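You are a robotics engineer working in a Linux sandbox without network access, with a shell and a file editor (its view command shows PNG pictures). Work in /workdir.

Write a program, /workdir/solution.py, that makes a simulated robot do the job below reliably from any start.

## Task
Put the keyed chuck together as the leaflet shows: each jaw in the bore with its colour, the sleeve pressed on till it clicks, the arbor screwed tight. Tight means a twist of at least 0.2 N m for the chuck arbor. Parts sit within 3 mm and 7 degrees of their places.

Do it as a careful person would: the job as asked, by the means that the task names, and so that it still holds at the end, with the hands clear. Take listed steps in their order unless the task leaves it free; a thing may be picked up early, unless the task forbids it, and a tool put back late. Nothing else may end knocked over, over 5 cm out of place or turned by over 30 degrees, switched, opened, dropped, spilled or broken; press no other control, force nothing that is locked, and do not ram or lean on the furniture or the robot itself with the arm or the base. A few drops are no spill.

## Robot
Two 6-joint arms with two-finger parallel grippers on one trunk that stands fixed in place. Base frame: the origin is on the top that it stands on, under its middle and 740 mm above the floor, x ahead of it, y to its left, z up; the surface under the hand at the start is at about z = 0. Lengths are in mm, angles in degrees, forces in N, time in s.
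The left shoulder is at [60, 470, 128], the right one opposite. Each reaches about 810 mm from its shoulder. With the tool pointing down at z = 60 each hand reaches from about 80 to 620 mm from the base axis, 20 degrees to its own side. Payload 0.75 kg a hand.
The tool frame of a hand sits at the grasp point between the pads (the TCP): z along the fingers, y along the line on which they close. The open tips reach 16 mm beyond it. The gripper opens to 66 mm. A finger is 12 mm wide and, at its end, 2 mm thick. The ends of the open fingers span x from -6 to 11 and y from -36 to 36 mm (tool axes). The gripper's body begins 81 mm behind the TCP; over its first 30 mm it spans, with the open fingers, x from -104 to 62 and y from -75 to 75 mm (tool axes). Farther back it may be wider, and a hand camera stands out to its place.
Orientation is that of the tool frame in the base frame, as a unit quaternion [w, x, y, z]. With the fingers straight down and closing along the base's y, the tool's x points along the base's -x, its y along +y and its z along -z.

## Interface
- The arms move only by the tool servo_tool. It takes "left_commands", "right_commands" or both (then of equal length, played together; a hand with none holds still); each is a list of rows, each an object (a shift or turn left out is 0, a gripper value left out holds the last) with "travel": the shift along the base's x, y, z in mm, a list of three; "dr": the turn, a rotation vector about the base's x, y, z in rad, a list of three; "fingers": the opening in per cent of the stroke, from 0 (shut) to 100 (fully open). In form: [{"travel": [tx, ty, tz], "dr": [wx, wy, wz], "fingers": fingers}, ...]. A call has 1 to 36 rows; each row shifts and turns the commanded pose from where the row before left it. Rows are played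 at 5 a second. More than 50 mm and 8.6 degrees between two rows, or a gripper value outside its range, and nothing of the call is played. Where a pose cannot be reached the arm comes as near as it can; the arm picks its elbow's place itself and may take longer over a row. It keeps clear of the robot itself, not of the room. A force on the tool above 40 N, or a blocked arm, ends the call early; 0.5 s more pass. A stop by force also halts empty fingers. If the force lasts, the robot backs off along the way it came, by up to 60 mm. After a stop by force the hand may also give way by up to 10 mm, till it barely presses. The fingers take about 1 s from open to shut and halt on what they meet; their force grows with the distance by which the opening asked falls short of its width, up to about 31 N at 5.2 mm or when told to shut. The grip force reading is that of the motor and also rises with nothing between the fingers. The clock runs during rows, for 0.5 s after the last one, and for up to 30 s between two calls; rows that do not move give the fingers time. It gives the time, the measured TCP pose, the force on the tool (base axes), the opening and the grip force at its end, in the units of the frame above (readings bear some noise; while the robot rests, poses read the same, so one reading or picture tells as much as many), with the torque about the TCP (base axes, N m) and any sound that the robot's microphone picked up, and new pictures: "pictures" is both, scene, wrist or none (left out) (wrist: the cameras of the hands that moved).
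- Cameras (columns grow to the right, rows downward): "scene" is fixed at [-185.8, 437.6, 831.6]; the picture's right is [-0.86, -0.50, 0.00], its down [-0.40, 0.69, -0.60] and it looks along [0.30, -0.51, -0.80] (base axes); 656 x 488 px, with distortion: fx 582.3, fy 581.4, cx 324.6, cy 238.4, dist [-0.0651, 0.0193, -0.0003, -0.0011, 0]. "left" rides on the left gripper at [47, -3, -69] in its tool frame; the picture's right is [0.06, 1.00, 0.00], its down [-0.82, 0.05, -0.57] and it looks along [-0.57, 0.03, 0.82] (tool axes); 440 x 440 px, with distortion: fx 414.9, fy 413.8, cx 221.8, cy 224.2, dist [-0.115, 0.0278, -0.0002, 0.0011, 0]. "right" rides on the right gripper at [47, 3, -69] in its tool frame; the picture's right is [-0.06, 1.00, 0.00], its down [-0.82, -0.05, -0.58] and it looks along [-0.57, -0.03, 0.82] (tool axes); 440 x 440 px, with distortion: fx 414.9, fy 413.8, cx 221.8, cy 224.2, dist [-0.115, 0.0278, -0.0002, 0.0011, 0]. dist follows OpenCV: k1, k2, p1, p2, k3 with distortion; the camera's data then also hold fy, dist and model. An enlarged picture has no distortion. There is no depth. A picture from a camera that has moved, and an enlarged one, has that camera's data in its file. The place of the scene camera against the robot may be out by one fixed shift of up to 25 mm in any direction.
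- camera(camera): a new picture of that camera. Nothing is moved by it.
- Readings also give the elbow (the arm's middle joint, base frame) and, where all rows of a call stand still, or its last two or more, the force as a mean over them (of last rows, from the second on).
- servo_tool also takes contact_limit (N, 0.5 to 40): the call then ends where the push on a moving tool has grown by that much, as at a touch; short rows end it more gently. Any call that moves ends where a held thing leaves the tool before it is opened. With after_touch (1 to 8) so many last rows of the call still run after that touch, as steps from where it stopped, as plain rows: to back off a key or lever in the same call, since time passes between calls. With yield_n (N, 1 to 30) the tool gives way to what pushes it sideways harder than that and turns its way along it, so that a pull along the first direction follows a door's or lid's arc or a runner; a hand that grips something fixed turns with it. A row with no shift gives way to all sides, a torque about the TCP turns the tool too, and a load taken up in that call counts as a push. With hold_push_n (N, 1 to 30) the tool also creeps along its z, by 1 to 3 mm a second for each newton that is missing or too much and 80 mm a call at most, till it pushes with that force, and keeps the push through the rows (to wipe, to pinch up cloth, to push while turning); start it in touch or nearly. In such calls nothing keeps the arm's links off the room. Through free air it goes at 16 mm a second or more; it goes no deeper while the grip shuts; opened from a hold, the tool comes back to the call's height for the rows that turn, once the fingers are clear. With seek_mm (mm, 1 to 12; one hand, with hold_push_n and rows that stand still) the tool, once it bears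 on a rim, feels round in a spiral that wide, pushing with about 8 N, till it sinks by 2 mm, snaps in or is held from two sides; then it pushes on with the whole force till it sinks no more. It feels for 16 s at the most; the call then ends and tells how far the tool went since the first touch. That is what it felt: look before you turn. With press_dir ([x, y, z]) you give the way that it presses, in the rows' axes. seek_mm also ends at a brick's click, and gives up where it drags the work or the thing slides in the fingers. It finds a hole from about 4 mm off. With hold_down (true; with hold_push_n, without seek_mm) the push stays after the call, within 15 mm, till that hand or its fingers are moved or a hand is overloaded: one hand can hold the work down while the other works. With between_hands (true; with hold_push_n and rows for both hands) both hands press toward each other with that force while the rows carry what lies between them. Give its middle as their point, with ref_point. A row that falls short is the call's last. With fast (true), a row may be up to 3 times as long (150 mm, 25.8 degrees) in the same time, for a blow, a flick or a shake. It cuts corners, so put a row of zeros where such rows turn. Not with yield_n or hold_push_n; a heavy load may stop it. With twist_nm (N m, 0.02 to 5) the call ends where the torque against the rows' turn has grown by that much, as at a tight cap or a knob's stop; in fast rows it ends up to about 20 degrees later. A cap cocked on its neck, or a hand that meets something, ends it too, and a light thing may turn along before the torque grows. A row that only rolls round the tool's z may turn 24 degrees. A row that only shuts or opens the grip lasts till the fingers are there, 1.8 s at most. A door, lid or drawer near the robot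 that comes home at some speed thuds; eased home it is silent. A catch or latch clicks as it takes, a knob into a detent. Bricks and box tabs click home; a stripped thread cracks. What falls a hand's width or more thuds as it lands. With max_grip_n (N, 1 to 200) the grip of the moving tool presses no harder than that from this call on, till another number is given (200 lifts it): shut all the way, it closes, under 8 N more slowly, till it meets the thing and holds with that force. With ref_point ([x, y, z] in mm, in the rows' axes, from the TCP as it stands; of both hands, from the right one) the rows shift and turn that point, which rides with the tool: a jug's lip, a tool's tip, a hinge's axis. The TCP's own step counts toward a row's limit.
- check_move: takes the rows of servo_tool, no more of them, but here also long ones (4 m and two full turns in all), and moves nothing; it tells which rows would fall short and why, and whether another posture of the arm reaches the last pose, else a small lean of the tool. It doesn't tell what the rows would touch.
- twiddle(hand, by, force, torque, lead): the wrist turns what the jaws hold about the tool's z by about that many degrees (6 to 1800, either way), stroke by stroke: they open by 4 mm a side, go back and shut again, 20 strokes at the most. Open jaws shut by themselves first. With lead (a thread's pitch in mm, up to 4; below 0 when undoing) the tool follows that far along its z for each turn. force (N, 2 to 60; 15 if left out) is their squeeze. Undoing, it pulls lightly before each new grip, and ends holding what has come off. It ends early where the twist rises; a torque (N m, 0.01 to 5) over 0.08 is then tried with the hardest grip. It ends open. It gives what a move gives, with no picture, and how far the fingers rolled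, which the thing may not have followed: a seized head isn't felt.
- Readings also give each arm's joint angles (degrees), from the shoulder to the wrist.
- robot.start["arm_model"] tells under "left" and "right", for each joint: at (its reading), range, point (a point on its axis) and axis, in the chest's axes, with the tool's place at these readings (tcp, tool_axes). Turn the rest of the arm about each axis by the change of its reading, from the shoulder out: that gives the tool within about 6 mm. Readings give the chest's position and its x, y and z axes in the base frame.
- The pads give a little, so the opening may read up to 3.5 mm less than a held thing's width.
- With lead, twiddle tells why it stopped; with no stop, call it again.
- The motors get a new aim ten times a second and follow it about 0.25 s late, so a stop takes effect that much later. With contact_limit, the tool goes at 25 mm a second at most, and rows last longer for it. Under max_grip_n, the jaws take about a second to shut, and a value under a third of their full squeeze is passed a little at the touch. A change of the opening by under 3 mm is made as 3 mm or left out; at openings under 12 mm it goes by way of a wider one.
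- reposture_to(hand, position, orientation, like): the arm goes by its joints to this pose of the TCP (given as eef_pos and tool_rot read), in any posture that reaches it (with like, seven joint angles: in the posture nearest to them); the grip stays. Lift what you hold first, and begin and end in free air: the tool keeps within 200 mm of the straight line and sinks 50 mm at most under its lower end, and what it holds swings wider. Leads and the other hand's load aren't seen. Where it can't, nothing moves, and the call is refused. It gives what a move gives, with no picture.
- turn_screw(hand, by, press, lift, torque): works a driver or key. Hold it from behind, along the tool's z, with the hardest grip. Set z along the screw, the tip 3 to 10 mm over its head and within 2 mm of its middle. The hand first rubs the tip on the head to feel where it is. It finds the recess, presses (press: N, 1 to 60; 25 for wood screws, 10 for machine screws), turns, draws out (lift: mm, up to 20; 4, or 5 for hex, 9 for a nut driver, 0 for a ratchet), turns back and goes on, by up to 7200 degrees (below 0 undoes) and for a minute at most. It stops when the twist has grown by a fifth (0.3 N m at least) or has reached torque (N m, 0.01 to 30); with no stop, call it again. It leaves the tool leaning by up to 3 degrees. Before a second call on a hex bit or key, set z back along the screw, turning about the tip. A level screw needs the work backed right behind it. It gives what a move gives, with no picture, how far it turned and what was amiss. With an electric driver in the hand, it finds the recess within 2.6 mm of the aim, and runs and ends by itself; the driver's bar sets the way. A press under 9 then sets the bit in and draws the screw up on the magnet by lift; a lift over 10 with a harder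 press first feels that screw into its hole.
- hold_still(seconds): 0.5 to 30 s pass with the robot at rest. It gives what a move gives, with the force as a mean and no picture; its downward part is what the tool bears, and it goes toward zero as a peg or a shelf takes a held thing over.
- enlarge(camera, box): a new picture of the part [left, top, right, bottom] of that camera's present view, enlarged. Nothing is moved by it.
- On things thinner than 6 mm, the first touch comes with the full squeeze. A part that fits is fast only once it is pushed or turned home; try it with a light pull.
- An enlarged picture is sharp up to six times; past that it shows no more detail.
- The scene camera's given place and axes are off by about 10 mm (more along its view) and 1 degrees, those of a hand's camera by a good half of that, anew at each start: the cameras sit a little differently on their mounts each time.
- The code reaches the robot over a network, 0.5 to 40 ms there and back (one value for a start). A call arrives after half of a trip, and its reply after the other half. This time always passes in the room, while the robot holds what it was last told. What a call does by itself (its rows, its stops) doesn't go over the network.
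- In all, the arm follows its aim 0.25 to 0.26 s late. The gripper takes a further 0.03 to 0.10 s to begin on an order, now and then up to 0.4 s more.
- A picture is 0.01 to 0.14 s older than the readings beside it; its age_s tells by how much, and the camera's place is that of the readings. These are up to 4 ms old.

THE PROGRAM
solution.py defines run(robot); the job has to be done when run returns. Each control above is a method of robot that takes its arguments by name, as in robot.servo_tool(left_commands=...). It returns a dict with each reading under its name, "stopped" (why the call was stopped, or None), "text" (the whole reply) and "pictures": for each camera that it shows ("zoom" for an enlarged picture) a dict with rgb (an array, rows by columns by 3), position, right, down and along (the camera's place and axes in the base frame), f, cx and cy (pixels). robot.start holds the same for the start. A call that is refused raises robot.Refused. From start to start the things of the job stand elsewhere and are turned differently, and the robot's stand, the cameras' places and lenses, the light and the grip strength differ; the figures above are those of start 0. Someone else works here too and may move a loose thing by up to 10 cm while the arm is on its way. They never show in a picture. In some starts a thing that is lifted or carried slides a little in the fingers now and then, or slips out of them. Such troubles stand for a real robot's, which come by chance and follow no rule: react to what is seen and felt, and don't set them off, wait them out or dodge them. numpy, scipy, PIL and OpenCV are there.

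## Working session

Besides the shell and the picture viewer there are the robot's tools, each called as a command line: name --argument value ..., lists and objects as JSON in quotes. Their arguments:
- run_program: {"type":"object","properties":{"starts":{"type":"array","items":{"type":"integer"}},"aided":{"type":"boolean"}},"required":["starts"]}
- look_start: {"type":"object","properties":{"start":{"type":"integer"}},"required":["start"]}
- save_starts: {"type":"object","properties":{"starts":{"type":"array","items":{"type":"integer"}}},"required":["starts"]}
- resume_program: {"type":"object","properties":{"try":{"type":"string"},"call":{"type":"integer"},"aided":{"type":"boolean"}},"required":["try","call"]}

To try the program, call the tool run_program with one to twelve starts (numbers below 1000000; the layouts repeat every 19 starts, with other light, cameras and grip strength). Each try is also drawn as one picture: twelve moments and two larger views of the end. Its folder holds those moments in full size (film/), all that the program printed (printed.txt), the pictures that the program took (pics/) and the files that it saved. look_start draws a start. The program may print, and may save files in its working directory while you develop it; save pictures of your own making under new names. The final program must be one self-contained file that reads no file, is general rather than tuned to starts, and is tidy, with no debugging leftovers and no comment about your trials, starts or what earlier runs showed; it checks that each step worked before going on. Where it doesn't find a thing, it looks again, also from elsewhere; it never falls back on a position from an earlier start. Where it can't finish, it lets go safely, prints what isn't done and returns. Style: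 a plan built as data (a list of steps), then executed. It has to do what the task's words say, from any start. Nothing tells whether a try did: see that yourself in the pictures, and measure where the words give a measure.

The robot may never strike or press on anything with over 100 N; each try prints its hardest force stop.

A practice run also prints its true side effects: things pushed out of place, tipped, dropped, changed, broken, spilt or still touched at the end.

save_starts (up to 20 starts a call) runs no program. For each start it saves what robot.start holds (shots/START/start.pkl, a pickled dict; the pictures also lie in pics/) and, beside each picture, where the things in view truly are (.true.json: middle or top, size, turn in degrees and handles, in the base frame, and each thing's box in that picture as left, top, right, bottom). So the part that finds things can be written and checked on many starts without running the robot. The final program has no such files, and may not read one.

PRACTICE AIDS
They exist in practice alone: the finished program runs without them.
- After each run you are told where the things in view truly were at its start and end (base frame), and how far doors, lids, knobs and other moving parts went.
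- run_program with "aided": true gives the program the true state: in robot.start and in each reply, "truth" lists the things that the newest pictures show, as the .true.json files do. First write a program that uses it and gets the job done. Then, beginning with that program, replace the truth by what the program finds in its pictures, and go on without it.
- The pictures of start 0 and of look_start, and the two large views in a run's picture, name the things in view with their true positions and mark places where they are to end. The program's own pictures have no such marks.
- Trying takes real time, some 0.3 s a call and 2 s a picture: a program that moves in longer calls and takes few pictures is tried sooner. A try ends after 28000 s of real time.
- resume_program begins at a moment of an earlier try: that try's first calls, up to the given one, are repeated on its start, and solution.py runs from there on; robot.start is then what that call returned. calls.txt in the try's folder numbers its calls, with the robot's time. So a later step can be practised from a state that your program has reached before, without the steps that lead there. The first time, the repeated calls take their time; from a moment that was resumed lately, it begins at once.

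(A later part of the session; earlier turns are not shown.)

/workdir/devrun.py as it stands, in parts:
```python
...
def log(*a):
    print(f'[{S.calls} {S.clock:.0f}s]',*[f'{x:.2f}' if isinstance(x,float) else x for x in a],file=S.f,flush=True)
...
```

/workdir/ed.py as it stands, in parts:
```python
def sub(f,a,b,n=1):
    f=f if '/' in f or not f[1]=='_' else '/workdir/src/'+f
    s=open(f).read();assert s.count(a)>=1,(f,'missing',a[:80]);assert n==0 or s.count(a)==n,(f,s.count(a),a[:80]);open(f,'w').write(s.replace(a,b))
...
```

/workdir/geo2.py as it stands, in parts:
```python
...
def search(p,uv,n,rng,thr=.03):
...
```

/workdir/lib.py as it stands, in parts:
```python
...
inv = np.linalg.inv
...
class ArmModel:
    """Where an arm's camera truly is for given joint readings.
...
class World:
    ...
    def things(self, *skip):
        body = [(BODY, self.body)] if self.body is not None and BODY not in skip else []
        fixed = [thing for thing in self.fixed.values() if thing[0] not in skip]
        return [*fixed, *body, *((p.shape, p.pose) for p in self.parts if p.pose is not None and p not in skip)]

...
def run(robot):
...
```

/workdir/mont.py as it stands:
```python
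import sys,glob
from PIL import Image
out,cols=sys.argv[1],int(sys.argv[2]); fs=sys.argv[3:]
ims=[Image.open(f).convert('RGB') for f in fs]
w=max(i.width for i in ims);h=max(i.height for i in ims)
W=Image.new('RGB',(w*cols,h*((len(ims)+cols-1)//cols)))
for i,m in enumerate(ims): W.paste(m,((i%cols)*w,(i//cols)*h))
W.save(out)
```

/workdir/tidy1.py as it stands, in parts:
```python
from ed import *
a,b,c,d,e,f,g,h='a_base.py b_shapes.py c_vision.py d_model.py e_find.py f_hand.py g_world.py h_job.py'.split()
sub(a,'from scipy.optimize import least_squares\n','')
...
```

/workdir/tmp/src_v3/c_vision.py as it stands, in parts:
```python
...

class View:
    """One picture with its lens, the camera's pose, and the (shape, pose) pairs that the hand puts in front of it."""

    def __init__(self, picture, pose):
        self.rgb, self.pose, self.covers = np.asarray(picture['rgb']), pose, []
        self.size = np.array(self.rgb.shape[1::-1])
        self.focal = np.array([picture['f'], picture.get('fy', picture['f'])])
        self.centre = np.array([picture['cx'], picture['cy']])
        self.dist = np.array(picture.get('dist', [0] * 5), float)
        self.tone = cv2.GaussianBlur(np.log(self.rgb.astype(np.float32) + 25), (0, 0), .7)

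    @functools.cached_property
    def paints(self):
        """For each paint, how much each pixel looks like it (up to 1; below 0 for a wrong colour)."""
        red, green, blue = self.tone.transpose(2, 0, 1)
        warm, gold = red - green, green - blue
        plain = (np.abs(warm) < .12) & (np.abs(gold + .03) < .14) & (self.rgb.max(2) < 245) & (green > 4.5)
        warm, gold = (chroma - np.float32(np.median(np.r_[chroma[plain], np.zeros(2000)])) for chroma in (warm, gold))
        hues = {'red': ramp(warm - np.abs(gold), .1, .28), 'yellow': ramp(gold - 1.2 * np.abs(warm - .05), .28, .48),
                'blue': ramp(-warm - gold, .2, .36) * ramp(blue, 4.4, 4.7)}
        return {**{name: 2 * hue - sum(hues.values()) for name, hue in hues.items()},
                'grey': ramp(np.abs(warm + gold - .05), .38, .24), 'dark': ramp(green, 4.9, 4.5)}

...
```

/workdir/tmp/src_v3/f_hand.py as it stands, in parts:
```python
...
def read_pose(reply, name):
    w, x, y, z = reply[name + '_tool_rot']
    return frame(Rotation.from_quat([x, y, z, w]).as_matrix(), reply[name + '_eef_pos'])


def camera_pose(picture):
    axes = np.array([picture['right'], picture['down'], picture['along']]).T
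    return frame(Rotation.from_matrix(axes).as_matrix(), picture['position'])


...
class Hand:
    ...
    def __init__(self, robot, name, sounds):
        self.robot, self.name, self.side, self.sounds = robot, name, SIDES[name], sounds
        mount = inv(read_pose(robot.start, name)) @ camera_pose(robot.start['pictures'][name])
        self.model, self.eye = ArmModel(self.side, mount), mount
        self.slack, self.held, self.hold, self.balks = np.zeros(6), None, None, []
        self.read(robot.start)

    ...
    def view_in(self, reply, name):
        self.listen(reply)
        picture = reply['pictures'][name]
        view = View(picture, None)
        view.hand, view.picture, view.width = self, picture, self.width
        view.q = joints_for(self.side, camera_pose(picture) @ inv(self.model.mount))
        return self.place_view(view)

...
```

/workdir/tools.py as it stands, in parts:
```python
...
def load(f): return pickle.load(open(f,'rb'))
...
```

```bash
cd /workdir; P=runs/076_start155/pics; ls $P/*.png | sed 's/.*\///' | head -90 | tr '\n' ' '; python - <<'E'
import glob
fs=sorted(glob.glob('/workdir/runs/076_start155/pics/*_left.png'))
import subprocess
print([f[-12:] for f in fs[12:24]])
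subprocess.run(['python','mont.py','tmp/m.png','4',*fs[12:24]])
E
```

```text
000_left.png 000_right.png 000_scene.png 005_left.png 007_left.png 010_left.png 012_left.png 015_left.png 018_left.png 020_left.png 023_left.png 025_left.png 029_right.png 031_right.png 034_right.png 036_right.png 039_right.png 042_right.png 045_right.png 047_right.png 050_right.png 053_right.png 057_left.png 061_right.png 065_left.png 067_left.png 070_left.png 072_left.png 074_left.png 077_left.png 081_right.png 083_right.png 085_right.png 088_right.png 090_right.png 092_right.png 096_left.png 098_left.png 102_left.png 112_left.png 114_left.png 117_left.png 119_left.png 124_left.png 130_left.png 132_left.png 135_left.png 137_left.png 140_left.png 148_left.png 150_left.png 153_left.png 156_left.png 161_left.png 167_left.png 169_left.png 172_left.png 174_left.png 176_left.png 178_left.png 180_left.png 182_left.png 184_left.png 186_left.png 189_left.png 191_left.png 193_left.png 195_left.png 198_left.png 200_left.png 202_left.png 204_left.png 206_left.png 208_left.png 210_left.png 212_left.png 214_left.png 217_left.png 219_left.png 221_left.png 223_left.png 225_left.png 227_left.png 229_left.png 233_right.png 235_right.png 237_right.png 239_right.png 241_right.png 243_right.png ['067_left.png', '070_left.png', '072_left.png', '074_left.png', '077_left.png', '096_left.png', '098_left.png', '102_left.png', '112_left.png', '114_left.png', '117_left.png', '119_left.png']
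```

View /workdir/tmp/m.png

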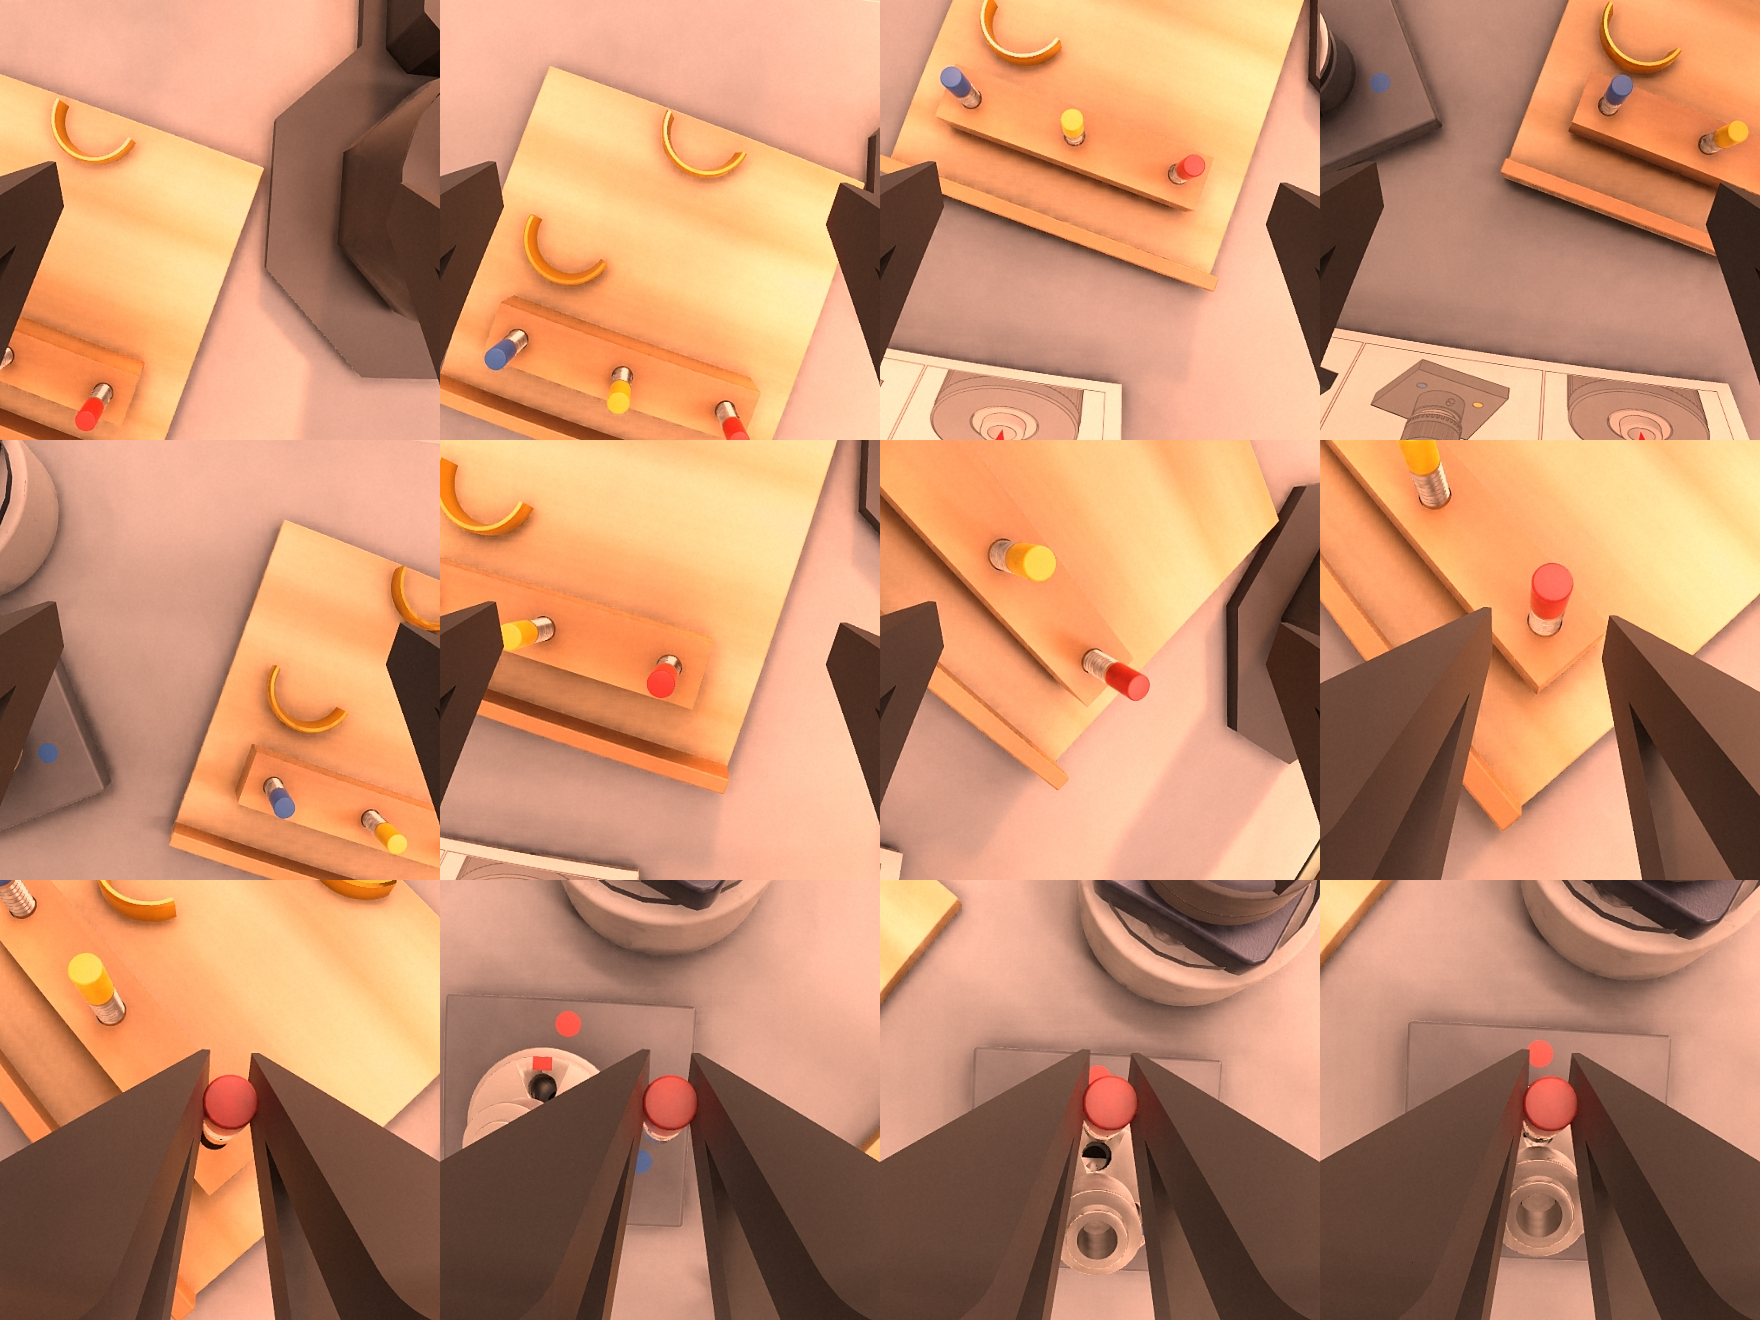

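```bash
cd /workdir && P=runs/076_start155/pics; python mont.py tmp/m.png 4 $P/000_left.png $P/000_right.png $P/005_left.png $P/015_left.png $P/029_right.png $P/039_right.png $P/020_left.png $P/045_right.png; ls shots; df -h /workdir | tail -1; grep -n "paints\|\.paint\b\|painted\|blobs" src/*.py
```

```text
0
1
10
11
12
13
14
15
16
17
18
2
3
4
5
6
7
8
9
/dev/vda        252G   45G   37G  56% /
src/c_vision.py:47:    def paints(self):
src/c_vision.py:85:    def blobs(self, paint, least, most):
src/c_vision.py:86:        count, _, stats, centres = cv2.connectedComponentsWithStats(np.uint8(self.paints[paint] > .5))
src/c_vision.py:165:    def painted(self, shape, pose, covers=()):
src/c_vision.py:172:                marks.append(sample(self.paints[paint], self.project(points)))
src/c_vision.py:204:    paint = np.concatenate([view.painted(shape, pose @ motion(step), covers) for view, step in zip(views, own)])
src/c_vision.py:210:    """The edges and paints of several pictures from above, drawn level by level on a grid over the table.
src/c_vision.py:241:                maps = [*facing(sample(view.tone, uv), 2), *(sample(paint, uv) for paint in view.paints.values())]
src/c_vision.py:267:            layers.append((points, itertools.repeat(8 + list(self.views[0].paints).index(paint)),
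src/e_find.py:7:    return match.share * (.55 + .45 * match.paint)
src/e_find.py:23:             for blob in view.blobs(colour, 15, 2500)]
src/e_find.py:46:    edges, paint = view.outline(shape, pose), view.painted(shape, pose)
src/g_world.py:237:        shown = ramp(match.count, 20, 110) * (ramp(match.paint, .3, .6) if part.kind == 'jaw' else 1)
```

View /workdir/tmp/m.png

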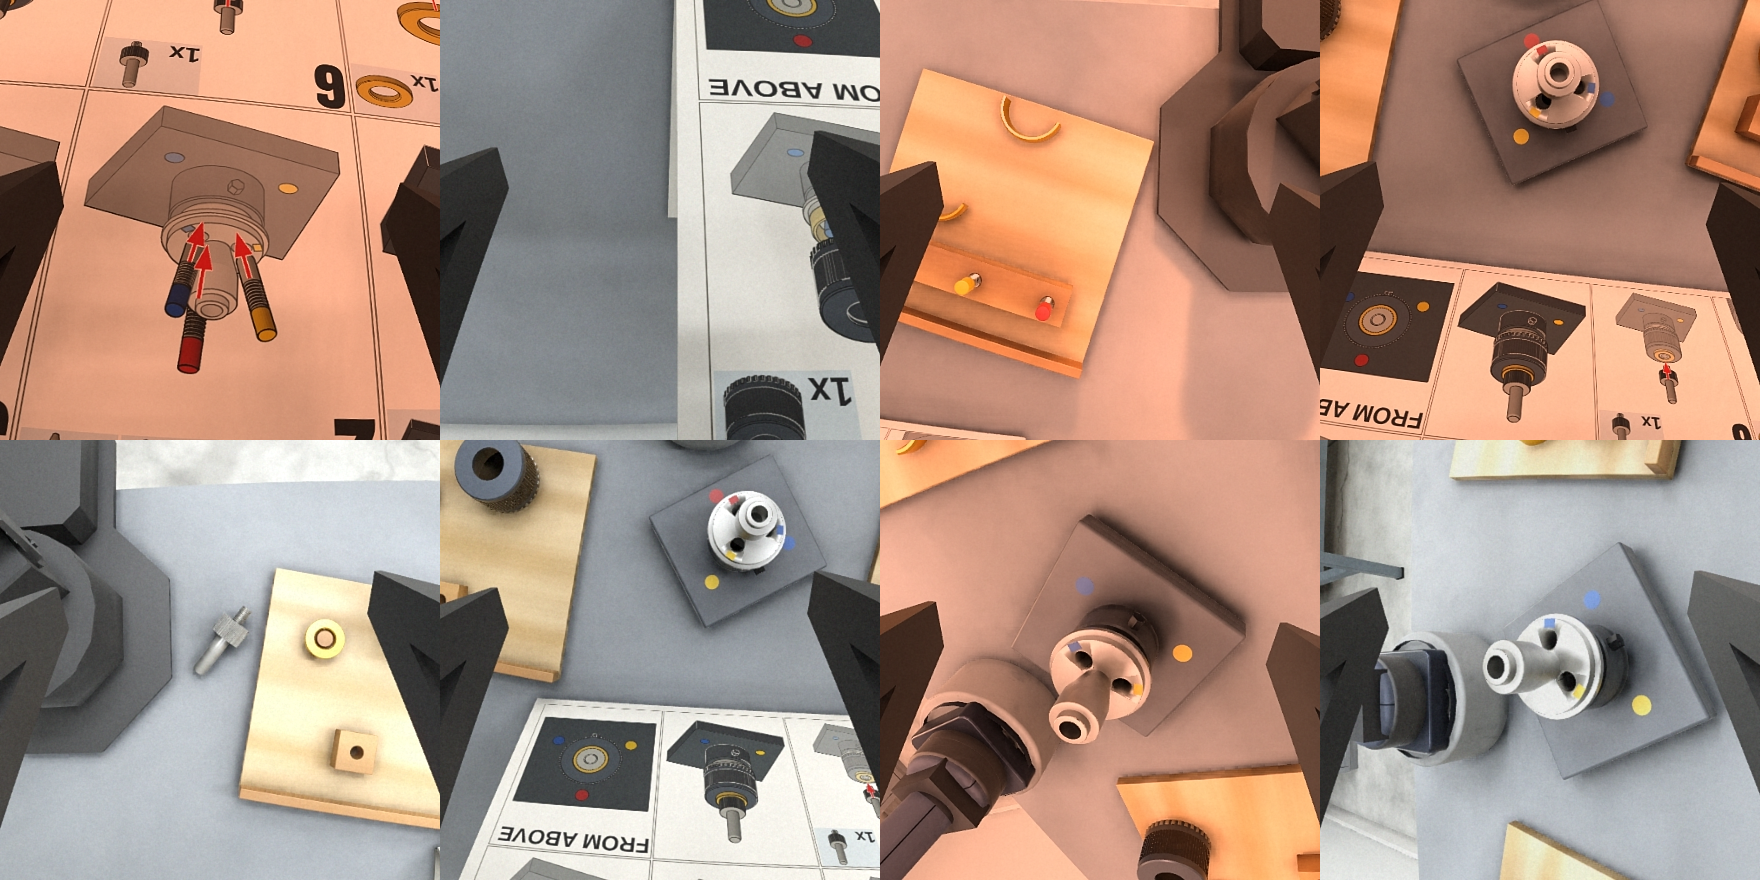

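save_starts --starts '[1000,1001,1002,1003,1004,1005,1006,1007,1008,1009,1010,1011,1012,1013,1014,1015,1016,1017,1018,1019]'

```text
shots/1000: start.pkl, pics/000_scene.true.json, pics/000_right.true.json, pics/000_left.true.json
shots/1001: start.pkl, pics/000_scene.true.json, pics/000_right.true.json, pics/000_left.true.json
shots/1002: start.pkl, pics/000_scene.true.json, pics/000_right.true.json, pics/000_left.true.json
shots/1003: start.pkl, pics/000_scene.true.json, pics/000_right.true.json, pics/000_left.true.json
shots/1004: start.pkl, pics/000_scene.true.json, pics/000_right.true.json, pics/000_left.true.json
shots/1005: start.pkl, pics/000_scene.true.json, pics/000_right.true.json, pics/000_left.true.json
shots/1006: start.pkl, pics/000_scene.true.json, pics/000_right.true.json, pics/000_left.true.json
shots/1007: start.pkl, pics/000_scene.true.json, pics/000_right.true.json, pics/000_left.true.json
shots/1008: start.pkl, pics/000_scene.true.json, pics/000_right.true.json, pics/000_left.true.json
shots/1009: start.pkl, pics/000_scene.true.json, pics/000_right.true.json, pics/000_left.true.json
shots/1010: start.pkl, pics/000_scene.true.json, pics/000_right.true.json, pics/000_left.true.json
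shots/1011: start.pkl, pics/000_scene.true.json, pics/000_right.true.json, pics/000_left.true.json
shots/1012: start.pkl, pics/000_scene.true.json, pics/000_right.true.json, pics/000_left.true.json
shots/1013: start.pkl, pics/000_scene.true.json, pics/000_right.true.json, pics/000_left.true.json
shots/1014: start.pkl, pics/000_scene.true.json, pics/000_right.true.json, pics/000_left.true.json
shots/1015: start.pkl, pics/000_scene.true.json, pics/000_right.true.json, pics/000_left.true.json
shots/1016: start.pkl, pics/000_scene.true.json, pics/000_right.true.json, pics/000_left.true.json
shots/1017: start.pkl, pics/000_scene.true.json, pics/000_right.true.json, pics/000_left.true.json
shots/1018: start.pkl, pics/000_scene.true.json, pics/000_right.true.json, pics/000_left.true.json
shots/1019: start.pkl, pics/000_scene.true.json, pics/000_right.true.json, pics/000_left.true.json
```

save_starts --starts '[1020,1021,1022,1023,1024,1025,1026,1027,1028,1029,1030,1031,1032,1033,1034,1035,1036,1037,1038,1039]'

```text
shots/1020: start.pkl, pics/000_scene.true.json, pics/000_right.true.json, pics/000_left.true.json
shots/1021: start.pkl, pics/000_scene.true.json, pics/000_right.true.json, pics/000_left.true.json
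shots/1022: start.pkl, pics/000_scene.true.json, pics/000_right.true.json, pics/000_left.true.json
shots/1023: start.pkl, pics/000_scene.true.json, pics/000_right.true.json, pics/000_left.true.json
shots/1024: start.pkl, pics/000_scene.true.json, pics/000_right.true.json, pics/000_left.true.json
shots/1025: start.pkl, pics/000_scene.true.json, pics/000_right.true.json, pics/000_left.true.json
shots/1026: start.pkl, pics/000_scene.true.json, pics/000_right.true.json, pics/000_left.true.json
shots/1027: start.pkl, pics/000_scene.true.json, pics/000_right.true.json, pics/000_left.true.json
shots/1028: start.pkl, pics/000_scene.true.json, pics/000_right.true.json, pics/000_left.true.json
shots/1029: start.pkl, pics/000_scene.true.json, pics/000_right.true.json, pics/000_left.true.json
shots/1030: start.pkl, pics/000_scene.true.json, pics/000_right.true.json, pics/000_left.true.json
shots/1031: start.pkl, pics/000_scene.true.json, pics/000_right.true.json, pics/000_left.true.json
shots/1032: start.pkl, pics/000_scene.true.json, pics/000_right.true.json, pics/000_left.true.json
shots/1033: start.pkl, pics/000_scene.true.json, pics/000_right.true.json, pics/000_left.true.json
shots/1034: start.pkl, pics/000_scene.true.json, pics/000_right.true.json, pics/000_left.true.json
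shots/1035: start.pkl, pics/000_scene.true.json, pics/000_right.true.json, pics/000_left.true.json
shots/1036: start.pkl, pics/000_scene.true.json, pics/000_right.true.json, pics/000_left.true.json
shots/1037: start.pkl, pics/000_scene.true.json, pics/000_right.true.json, pics/000_left.true.json
shots/1038: start.pkl, pics/000_scene.true.json, pics/000_right.true.json, pics/000_left.true.json
shots/1039: start.pkl, pics/000_scene.true.json, pics/000_right.true.json, pics/000_left.true.json
```

save_starts --starts '[1040,1041,1042,1043,1044,1045,1046,1047,1048,1049,1050,1051,1052,1053,1054,1055,1056,1057,1058,1059]'

```text
shots/1040: start.pkl, pics/000_scene.true.json, pics/000_right.true.json, pics/000_left.true.json
shots/1041: start.pkl, pics/000_scene.true.json, pics/000_right.true.json, pics/000_left.true.json
shots/1042: start.pkl, pics/000_scene.true.json, pics/000_right.true.json, pics/000_left.true.json
shots/1043: start.pkl, pics/000_scene.true.json, pics/000_right.true.json, pics/000_left.true.json
shots/1044: start.pkl, pics/000_scene.true.json, pics/000_right.true.json, pics/000_left.true.json
shots/1045: start.pkl, pics/000_scene.true.json, pics/000_right.true.json, pics/000_left.true.json
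shots/1046: start.pkl, pics/000_scene.true.json, pics/000_right.true.json, pics/000_left.true.json
shots/1047: start.pkl, pics/000_scene.true.json, pics/000_right.true.json, pics/000_left.true.json
shots/1048: start.pkl, pics/000_scene.true.json, pics/000_right.true.json, pics/000_left.true.json
shots/1049: start.pkl, pics/000_scene.true.json, pics/000_right.true.json, pics/000_left.true.json
shots/1050: start.pkl, pics/000_scene.true.json, pics/000_right.true.json, pics/000_left.true.json
shots/1051: start.pkl, pics/000_scene.true.json, pics/000_right.true.json, pics/000_left.true.json
shots/1052: start.pkl, pics/000_scene.true.json, pics/000_right.true.json, pics/000_left.true.json
shots/1053: start.pkl, pics/000_scene.true.json, pics/000_right.true.json, pics/000_left.true.json
shots/1054: start.pkl, pics/000_scene.true.json, pics/000_right.true.json, pics/000_left.true.json
shots/1055: start.pkl, pics/000_scene.true.json, pics/000_right.true.json, pics/000_left.true.json
shots/1056: start.pkl, pics/000_scene.true.json, pics/000_right.true.json, pics/000_left.true.json
shots/1057: start.pkl, pics/000_scene.true.json, pics/000_right.true.json, pics/000_left.true.json
shots/1058: start.pkl, pics/000_scene.true.json, pics/000_right.true.json, pics/000_left.true.json
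shots/1059: start.pkl, pics/000_scene.true.json, pics/000_right.true.json, pics/000_left.true.json
```

```bash
cd /workdir && cat > casts.py <<'E'
import glob,re,numpy as np,sys
from PIL import Image,ImageDraw
D={}
for f in sorted(glob.glob('runs/*/pics/000_left.png'))+sorted(glob.glob('shots/*/pics/000_left.png')):
    s=int(re.search(r'(?:start|shots/)(\d+)/pics',f)[1])
    D.setdefault(s,f)
rows=[]
for s,f in sorted(D.items()):
    for side in('left','right'):
        try: a=np.array(Image.open(f.replace('left',side)).convert('RGB'))
        except FileNotFoundError: continue
        t=np.log(a+25.);ok=(a.max(2)<250)&(a.max(2)>70)
        if ok.sum()<100: ok[:]=True
        w=np.median((t[...,0]-t[...,1])[ok]);g=np.median((t[...,1]-t[...,2])[ok])
        gray=a.mean(2);lap=np.abs(gray[1:-1,1:-1]*4-gray[:-2,1:-1]-gray[2:,1:-1]-gray[1:-1,:-2]-gray[1:-1,2:])
        rows.append((s,side,w,g,np.percentile(gray,90),np.median(lap),np.percentile(lap,99.5),a))
print(len(rows))
def sheet(rs,name):
    W=Image.new('RGB',(160*11,160*((len(rs)+10)//11)))
    for i,r in enumerate(rs):
        m=Image.fromarray(r[-1]).resize((160,160));ImageDraw.Draw(m).text((2,2),f'{r[0]}{r[1][0]} {r[2]:.2f} {r[3]:.2f}',fill=(0,160,0));W.paste(m,(i%11*160,i//11*160))
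    W.save(name)
A=np.array([r[2:7] for r in rows])
print(np.percentile(A,[0,1,5,25,50,75,95,99,100],axis=0).round(2))
pick=[]
for k in range(5):
    o=np.argsort(A[:,k]);pick+=[rows[i] for i in o[:11]]+[rows[i] for i in o[::-1][:11]]
sheet(pick,'tmp/m.png')
E
python casts.py
```

```text
404
[[-1.4000e-01 -9.0000e-02  1.3933e+02  1.3300e+00  2.3330e+01]
 [-6.0000e-02 -7.0000e-02  1.8009e+02  1.3300e+00  2.7760e+01]
 [-4.0000e-02 -6.0000e-02  1.9100e+02  1.6700e+00  4.1670e+01]
 [-1.0000e-02 -1.0000e-02  2.0567e+02  2.0000e+00  6.4580e+01]
 [ 1.0000e-02  2.0000e-02  2.1683e+02  3.0000e+00  9.8670e+01]
 [ 3.0000e-02  3.0000e-02  2.3042e+02  4.0000e+00  1.4175e+02]
 [ 6.0000e-02  6.0000e-02  2.5128e+02  5.3300e+00  2.0090e+02]
 [ 9.0000e-02  8.0000e-02  2.5500e+02  5.9900e+00  2.3962e+02]
 [ 3.1000e-01  1.9000e-01  2.5500e+02  6.0000e+00  2.6200e+02]]
```

View /workdir/tmp/m.png

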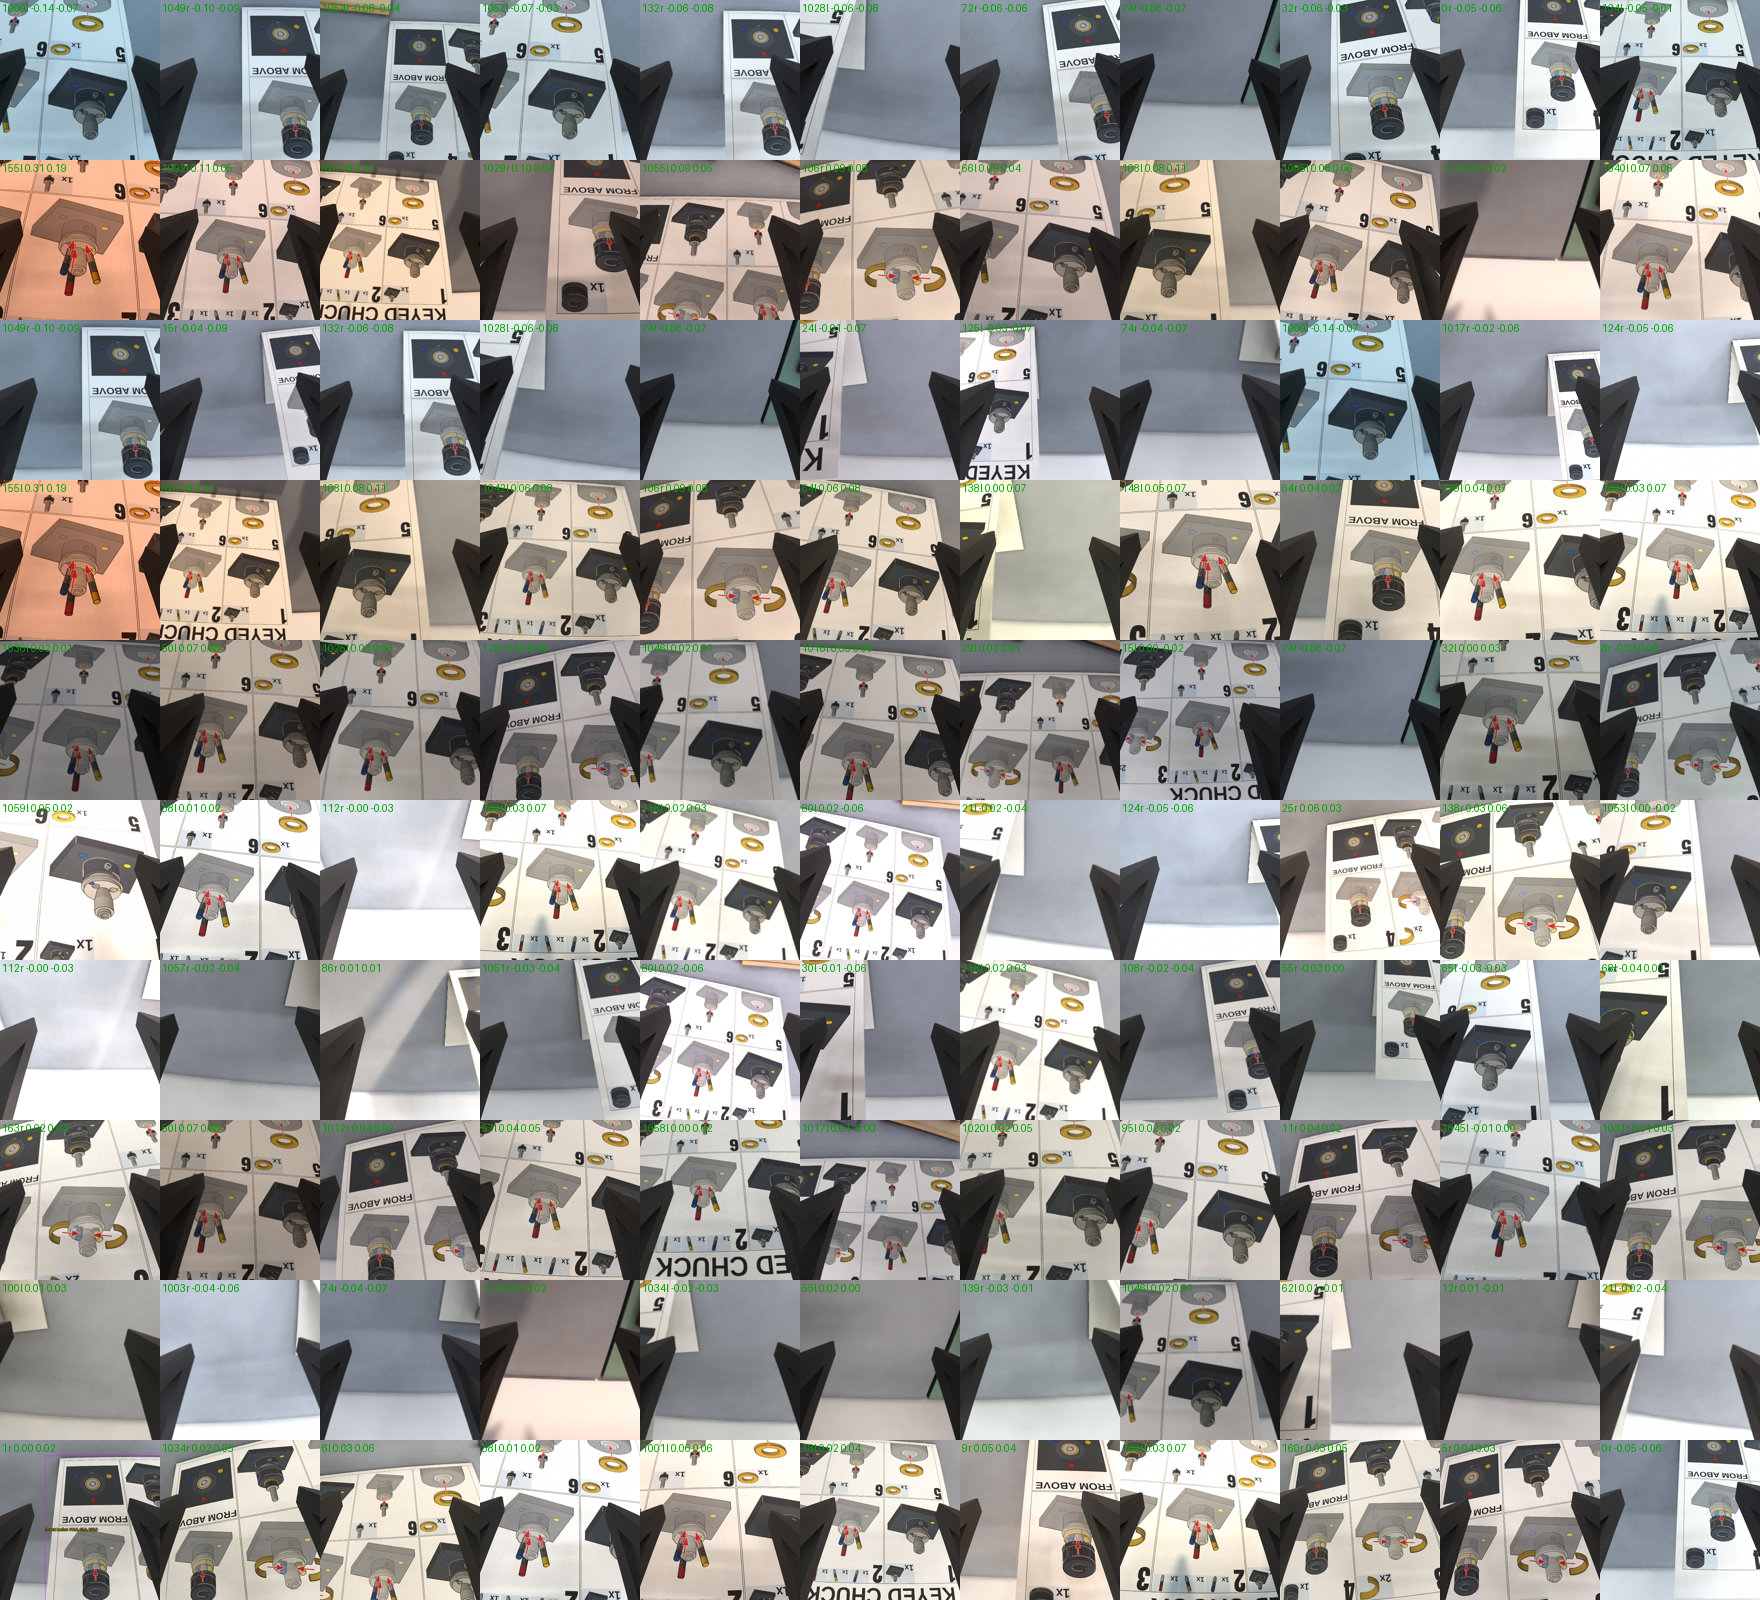

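```bash
cd /workdir && python - <<'E'
from ed import *
sub('c_vision.py','''class View:
    """One picture with its lens, the camera's pose, and the (shape, pose) pairs that the hand puts in front of it."""

    def __init__(self, picture, pose):
        self.rgb, self.pose, self.covers = np.asarray(picture['rgb']), pose, []
''','''def tone_of(rgb):
    return cv2.GaussianBlur(np.log(np.float32(rgb) + 25), (0, 0), .7)


def white_balance(picture):
    """The gains that take out a camera's colour cast, from a picture that shows mostly grey and white things."""
    pixels = np.reshape(picture['rgb'], (-1, 3))
    pixels = np.vstack([pixels[(pixels.max(1) < 250) & (pixels.min(1) > 50)], np.ones((500, 3))])
    return np.median(pixels[:, 1:2] / pixels, 0)


class View:
    """One picture with its lens, the camera's pose, and the (shape, pose) pairs that the hand puts in front of it."""

    def __init__(self, picture, pose, gains=np.ones(3)):
        self.rgb, self.pose, self.gains, self.covers = np.asarray(picture['rgb']), pose, gains, []
''')
sub('c_vision.py',"self.tone = cv2.GaussianBlur(np.log(self.rgb.astype(np.float32) + 25), (0, 0), .7)","self.tone = tone_of(self.rgb)")
sub('c_vision.py',"red, green, blue = self.tone.transpose(2, 0, 1)","red, green, blue = tone_of(np.minimum(self.rgb * self.gains, 255 * self.gains.min())).transpose(2, 0, 1)")
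sub('f_hand.py','''        mount = inv(read_pose(robot.start, name)) @ camera_pose(robot.start['pictures'][name])
        self.model, self.eye = ArmModel(self.side, mount), mount
''','''        picture = robot.start['pictures'][name]
        mount = inv(read_pose(robot.start, name)) @ camera_pose(picture)
        self.model, self.eye, self.gains = ArmModel(self.side, mount), mount, white_balance(picture)
''')
sub('f_hand.py',"view = View(picture, None)","view = View(picture, None, self.gains)")
E
python build.py; grep -n "skin" src/b_shapes.py; grep -n "'red'\|'yellow'\|'grey'\|'dark'\|colour" src/b_shapes.py; cat tools.py | head -40; sed -n 90,130p devrun.py
```

```text
96:    `skin` lists points by their paint; `grain` holds edges that are there in kind but not in a known place.
99:    def __init__(self, curves, walls, solids, middle, reach, skin=None, grain=()):
101:        self.walls, self.solids, self.skin = walls, solids, skin or {}
150:    skin = {}
155:        skin[colour] = apply(turn(Z, azimuth), rings((3, STAND_TOP)) + X * DOT_RADIUS)
161:    return Shape(curves, walls, solids, (0, 0, 25), 80, skin)
169:    skin = {colour: rings((2, 54), (4.5, 51), (4.5, 47), (4.5, 42)), 'grey': rings((4.5, 34), (4.5, 28))}
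170:    return Shape(curves, walls, [solid], (0, 0, 27), 28, skin)
180:    skin = {'yellow': rings((22.7, 10), (22, 0), (24.5, 4), (20.6, 4.8), span=170, pitch=4)}
181:    return Shape(curves, [(24.5, 0, 24.5, 8.3)], [Lathe(NUT_PROFILE, .6)], (12.5, 0, 5), 28, skin)
188:    skin = {'grey': rings((16, 39), (23, 39), pitch=8), 'dark': rings((27.3, 12), (27.3, 26), pitch=10)}
189:    return Shape(curves, [(27.4, 5, 27.4, 37)], [solid], (0, 0, 19.5), 34, skin)
206:    skin = {'grey': rings((13, 18), (13, 26), (6, 40), (6, 58), (9.5, 30), pitch=6)}
207:    return Shape(curves, walls, [solid], (0, 0, 33), 35, skin, grain)
143:BORES = {'red': 90, 'yellow': 210, 'blue': 330}
151:    for colour, azimuth in BORES.items():
155:        skin[colour] = apply(turn(Z, azimuth), rings((3, STAND_TOP)) + X * DOT_RADIUS)
164:def jaw_shape(colour):
169:    skin = {colour: rings((2, 54), (4.5, 51), (4.5, 47), (4.5, 42)), 'grey': rings((4.5, 34), (4.5, 28))}
180:    skin = {'yellow': rings((22.7, 10), (22, 0), (24.5, 4), (20.6, 4.8), span=170, pitch=4)}
188:    skin = {'grey': rings((16, 39), (23, 39), pitch=8), 'dark': rings((27.3, 12), (27.3, 26), pitch=10)}
197:                 {'yellow': rings((12.5, 5), (12.5, 0), (16, 2.5), pitch=4)})
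206:    skin = {'grey': rings((13, 18), (13, 26), (6, 40), (6, 58), (9.5, 30), pitch=6)}
import pickle,glob,time,os,sys
from lib import *
np.set_printoptions(suppress=True,precision=2,linewidth=200)
def Rq(q): return Rotation.from_quat([q[1],q[2],q[3],q[0]]).as_matrix()
def campose(p): return frame(np.array([p['right'],p['down'],p['along']]).T,p['position'])
def load(f): return pickle.load(open(f,'rb'))
def overlay(view,items,sc=1.,im=None):
    im=cv2.resize(view.rgb,None,fx=sc,fy=sc,interpolation=cv2.INTER_CUBIC) if im is None else im
    for i,(shape,pose) in enumerate(items):
        e=view.outline(shape,pose,[x for x in items if x[1] is not pose])
        for u in (view.project(apply(pose,e[:,:3]))+.5)*sc-.5: cv2.circle(im,tuple(np.int32(u*16)),12,[(0,255,0),(255,0,255),(0,255,255),(255,0,0)][i%4],-1,cv2.LINE_AA,4)
    return im
def label(im,t):
    cv2.putText(im,t,(3,14),0,.45,(0,0,0),3);cv2.putText(im,t,(3,14),0,.45,(255,255,255),1);return im
def sheet(ims,cols,fn='/workdir/tmp/a.png'):
    h=max(i.shape[0] for i in ims);w=max(i.shape[1] for i in ims)
    W=np.zeros((h*((len(ims)+cols-1)//cols),w*cols,3),np.uint8)
    for i,m in enumerate(ims): W[i//cols*h:,i%cols*w:][:m.shape[0],:m.shape[1]]=m
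    cv2.imwrite(fn,W[...,::-1])
        return step._replace(action=action)
    lib.PLAN[:]=[stepwrap(s) for s in lib.PLAN]
    def mv(m,w,hs,part,*a): m and log('   MOVE',f'{m.cost:.1f}',m.hand.name,gp(m.grip),'w',m.grasp.width,'rest',m.rests and pp(m.rests[0]),'from',pp(part.pose))
    wrapm(lib,'best_move',mv)
    wrapm(lib,'choose_nut_seats',lambda r,w,h:log('   nut yaw',heading(w.halves()[0].seats[0][:3,0])))
    wrapm(lib,'best_orbit',lambda r,w,hs,c,*a:log('   orbit',r[0].name,gp(c@r[1][0]),'..',gp(c@r[1][-1])))
    wrapm(lib.Job,'inspect',lambda r,j,*ps,**k:[log('   ASTRAY',p.name,*map(float,p.astray()),pp(p.on_body),'true',*[tb(t) for t in tr(TN[p.name])]) for p in ps])
    wrapm(lib.Hand,'take',lambda r,h,*a:setattr(S,'fh',h.first_hold))
    wrapm(lib.Job,'see_hold',lambda r,j,h,v:h.first_hold is not getattr(S,'fh',0) and (log('   NEWHOLD',*map(float,gap(h.first_hold,getattr(S,'fh',h.hold)))),setattr(S,'fh',h.first_hold)))
    wrapm(lib.Job,'read_nut',lambda r,j:log('   NUT',*map(float,r)))
    wrapm(lib.Job,'press',lambda r,*a:log('   pressed',a[0].sounds))
    wrapm(lib.Job,'screw',lambda r,*a:log('   screwed',r))
    wrapm(lib.Job,'__init__',lambda r,j,*a:setattr(S,'job',j))
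def begin(robot):
    S.f=open('out.txt','w');S.truth=S.truth0=robot.start.get('truth');install();S.robot=Tap(robot);return S.robot
class P(pickle.Pickler):
    def persistent_id(s,o):
        if o is S.robot: return 'robot'
        for n in('BODY','HALF','SLEEVE','RING','ARBOR','LEAFLET','JAW_BOARD','SLEEVE_BOARD'):
            if o is getattr(lib,n): return n
    def reducer_override(s,o):
        if isinstance(o,lib.View): return mkview,({k:v for k,v in vars(o).items() if k not in('tone','facing','paints','hand')},),{'hand':o.hand}
        if isinstance(o,lib.Lathe): return lib.Lathe,(o.profile,o.cut)
        return NotImplemented
def mkview(d):
    v=lib.View(d['picture'],d['pose']);v.__dict__.update(d);return v
class AnyGrasp:
    def __new__(c,*a): return lib.Grasp(*a) if len(a)==len(lib.Grasp._fields) else lib.Grasp(*[None]*len(lib.Grasp._fields))
class U(pickle.Unpickler):
    def find_class(s,m,n):
        if n=='Grasp': return AnyGrasp
        return super().find_class(m,n)
    def persistent_load(s,p): return S.robot if p=='robot' else getattr(lib,p)
def checkpoint(job,name):
    for vs in job.overview.values():
        for v in vs: v.__dict__.pop('facing',0);v.__dict__.pop('paints',0)
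    P(open(f'ck_{name}.pkl','wb')).dump((job,S.calls,S.nv));log('CHECKPOINT',name)
def restore(path):
    job,S.calls,S.nv=U(open('/workdir/runs/'+path,'rb')).load()
    for old,new in zip(job.world.parts,lib.make_parts()):
        for k in('shape','grasps','way','force','spins','play','push','short'): setattr(old,k,getattr(new,k))
```

```bash
cd /workdir && cat > an93.py <<'E'
import lib,json,numpy as np
from PIL import Image
P='runs/076_start155/pics/'
def pic(n): return {**json.load(open(P+n+'.json')),'rgb':np.array(Image.open(P+n+'.png').convert('RGB'))}
g=lib.white_balance(pic('000_left'));print(g,lib.white_balance(pic('000_right')))
rows=[]
for n in('070_left','072_left','098_left','020_left'):
    p=pic(n);r=[np.uint8(np.minimum(p['rgb']*g,255*g.min())/g.min()*.99)]
    for gg in(np.ones(3),g):
        v=lib.View(p,np.eye(4),gg);c=v.paints
        m=np.dstack([np.clip(c['red'],0,1)+np.clip(c['yellow'],0,1),np.clip(c['yellow'],0,1),np.clip(c['blue'],0,1)])*200+55*c['grey'][...,None]
        r.append(np.uint8(m.clip(0,255)))
    rows.append(np.vstack(r))
Image.fromarray(np.hstack(rows)).save('tmp/m.png')
E
python an93.py
```

```text
[0.70229008 1.         1.25806452] [1.02941176 1.         0.98518519]
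```

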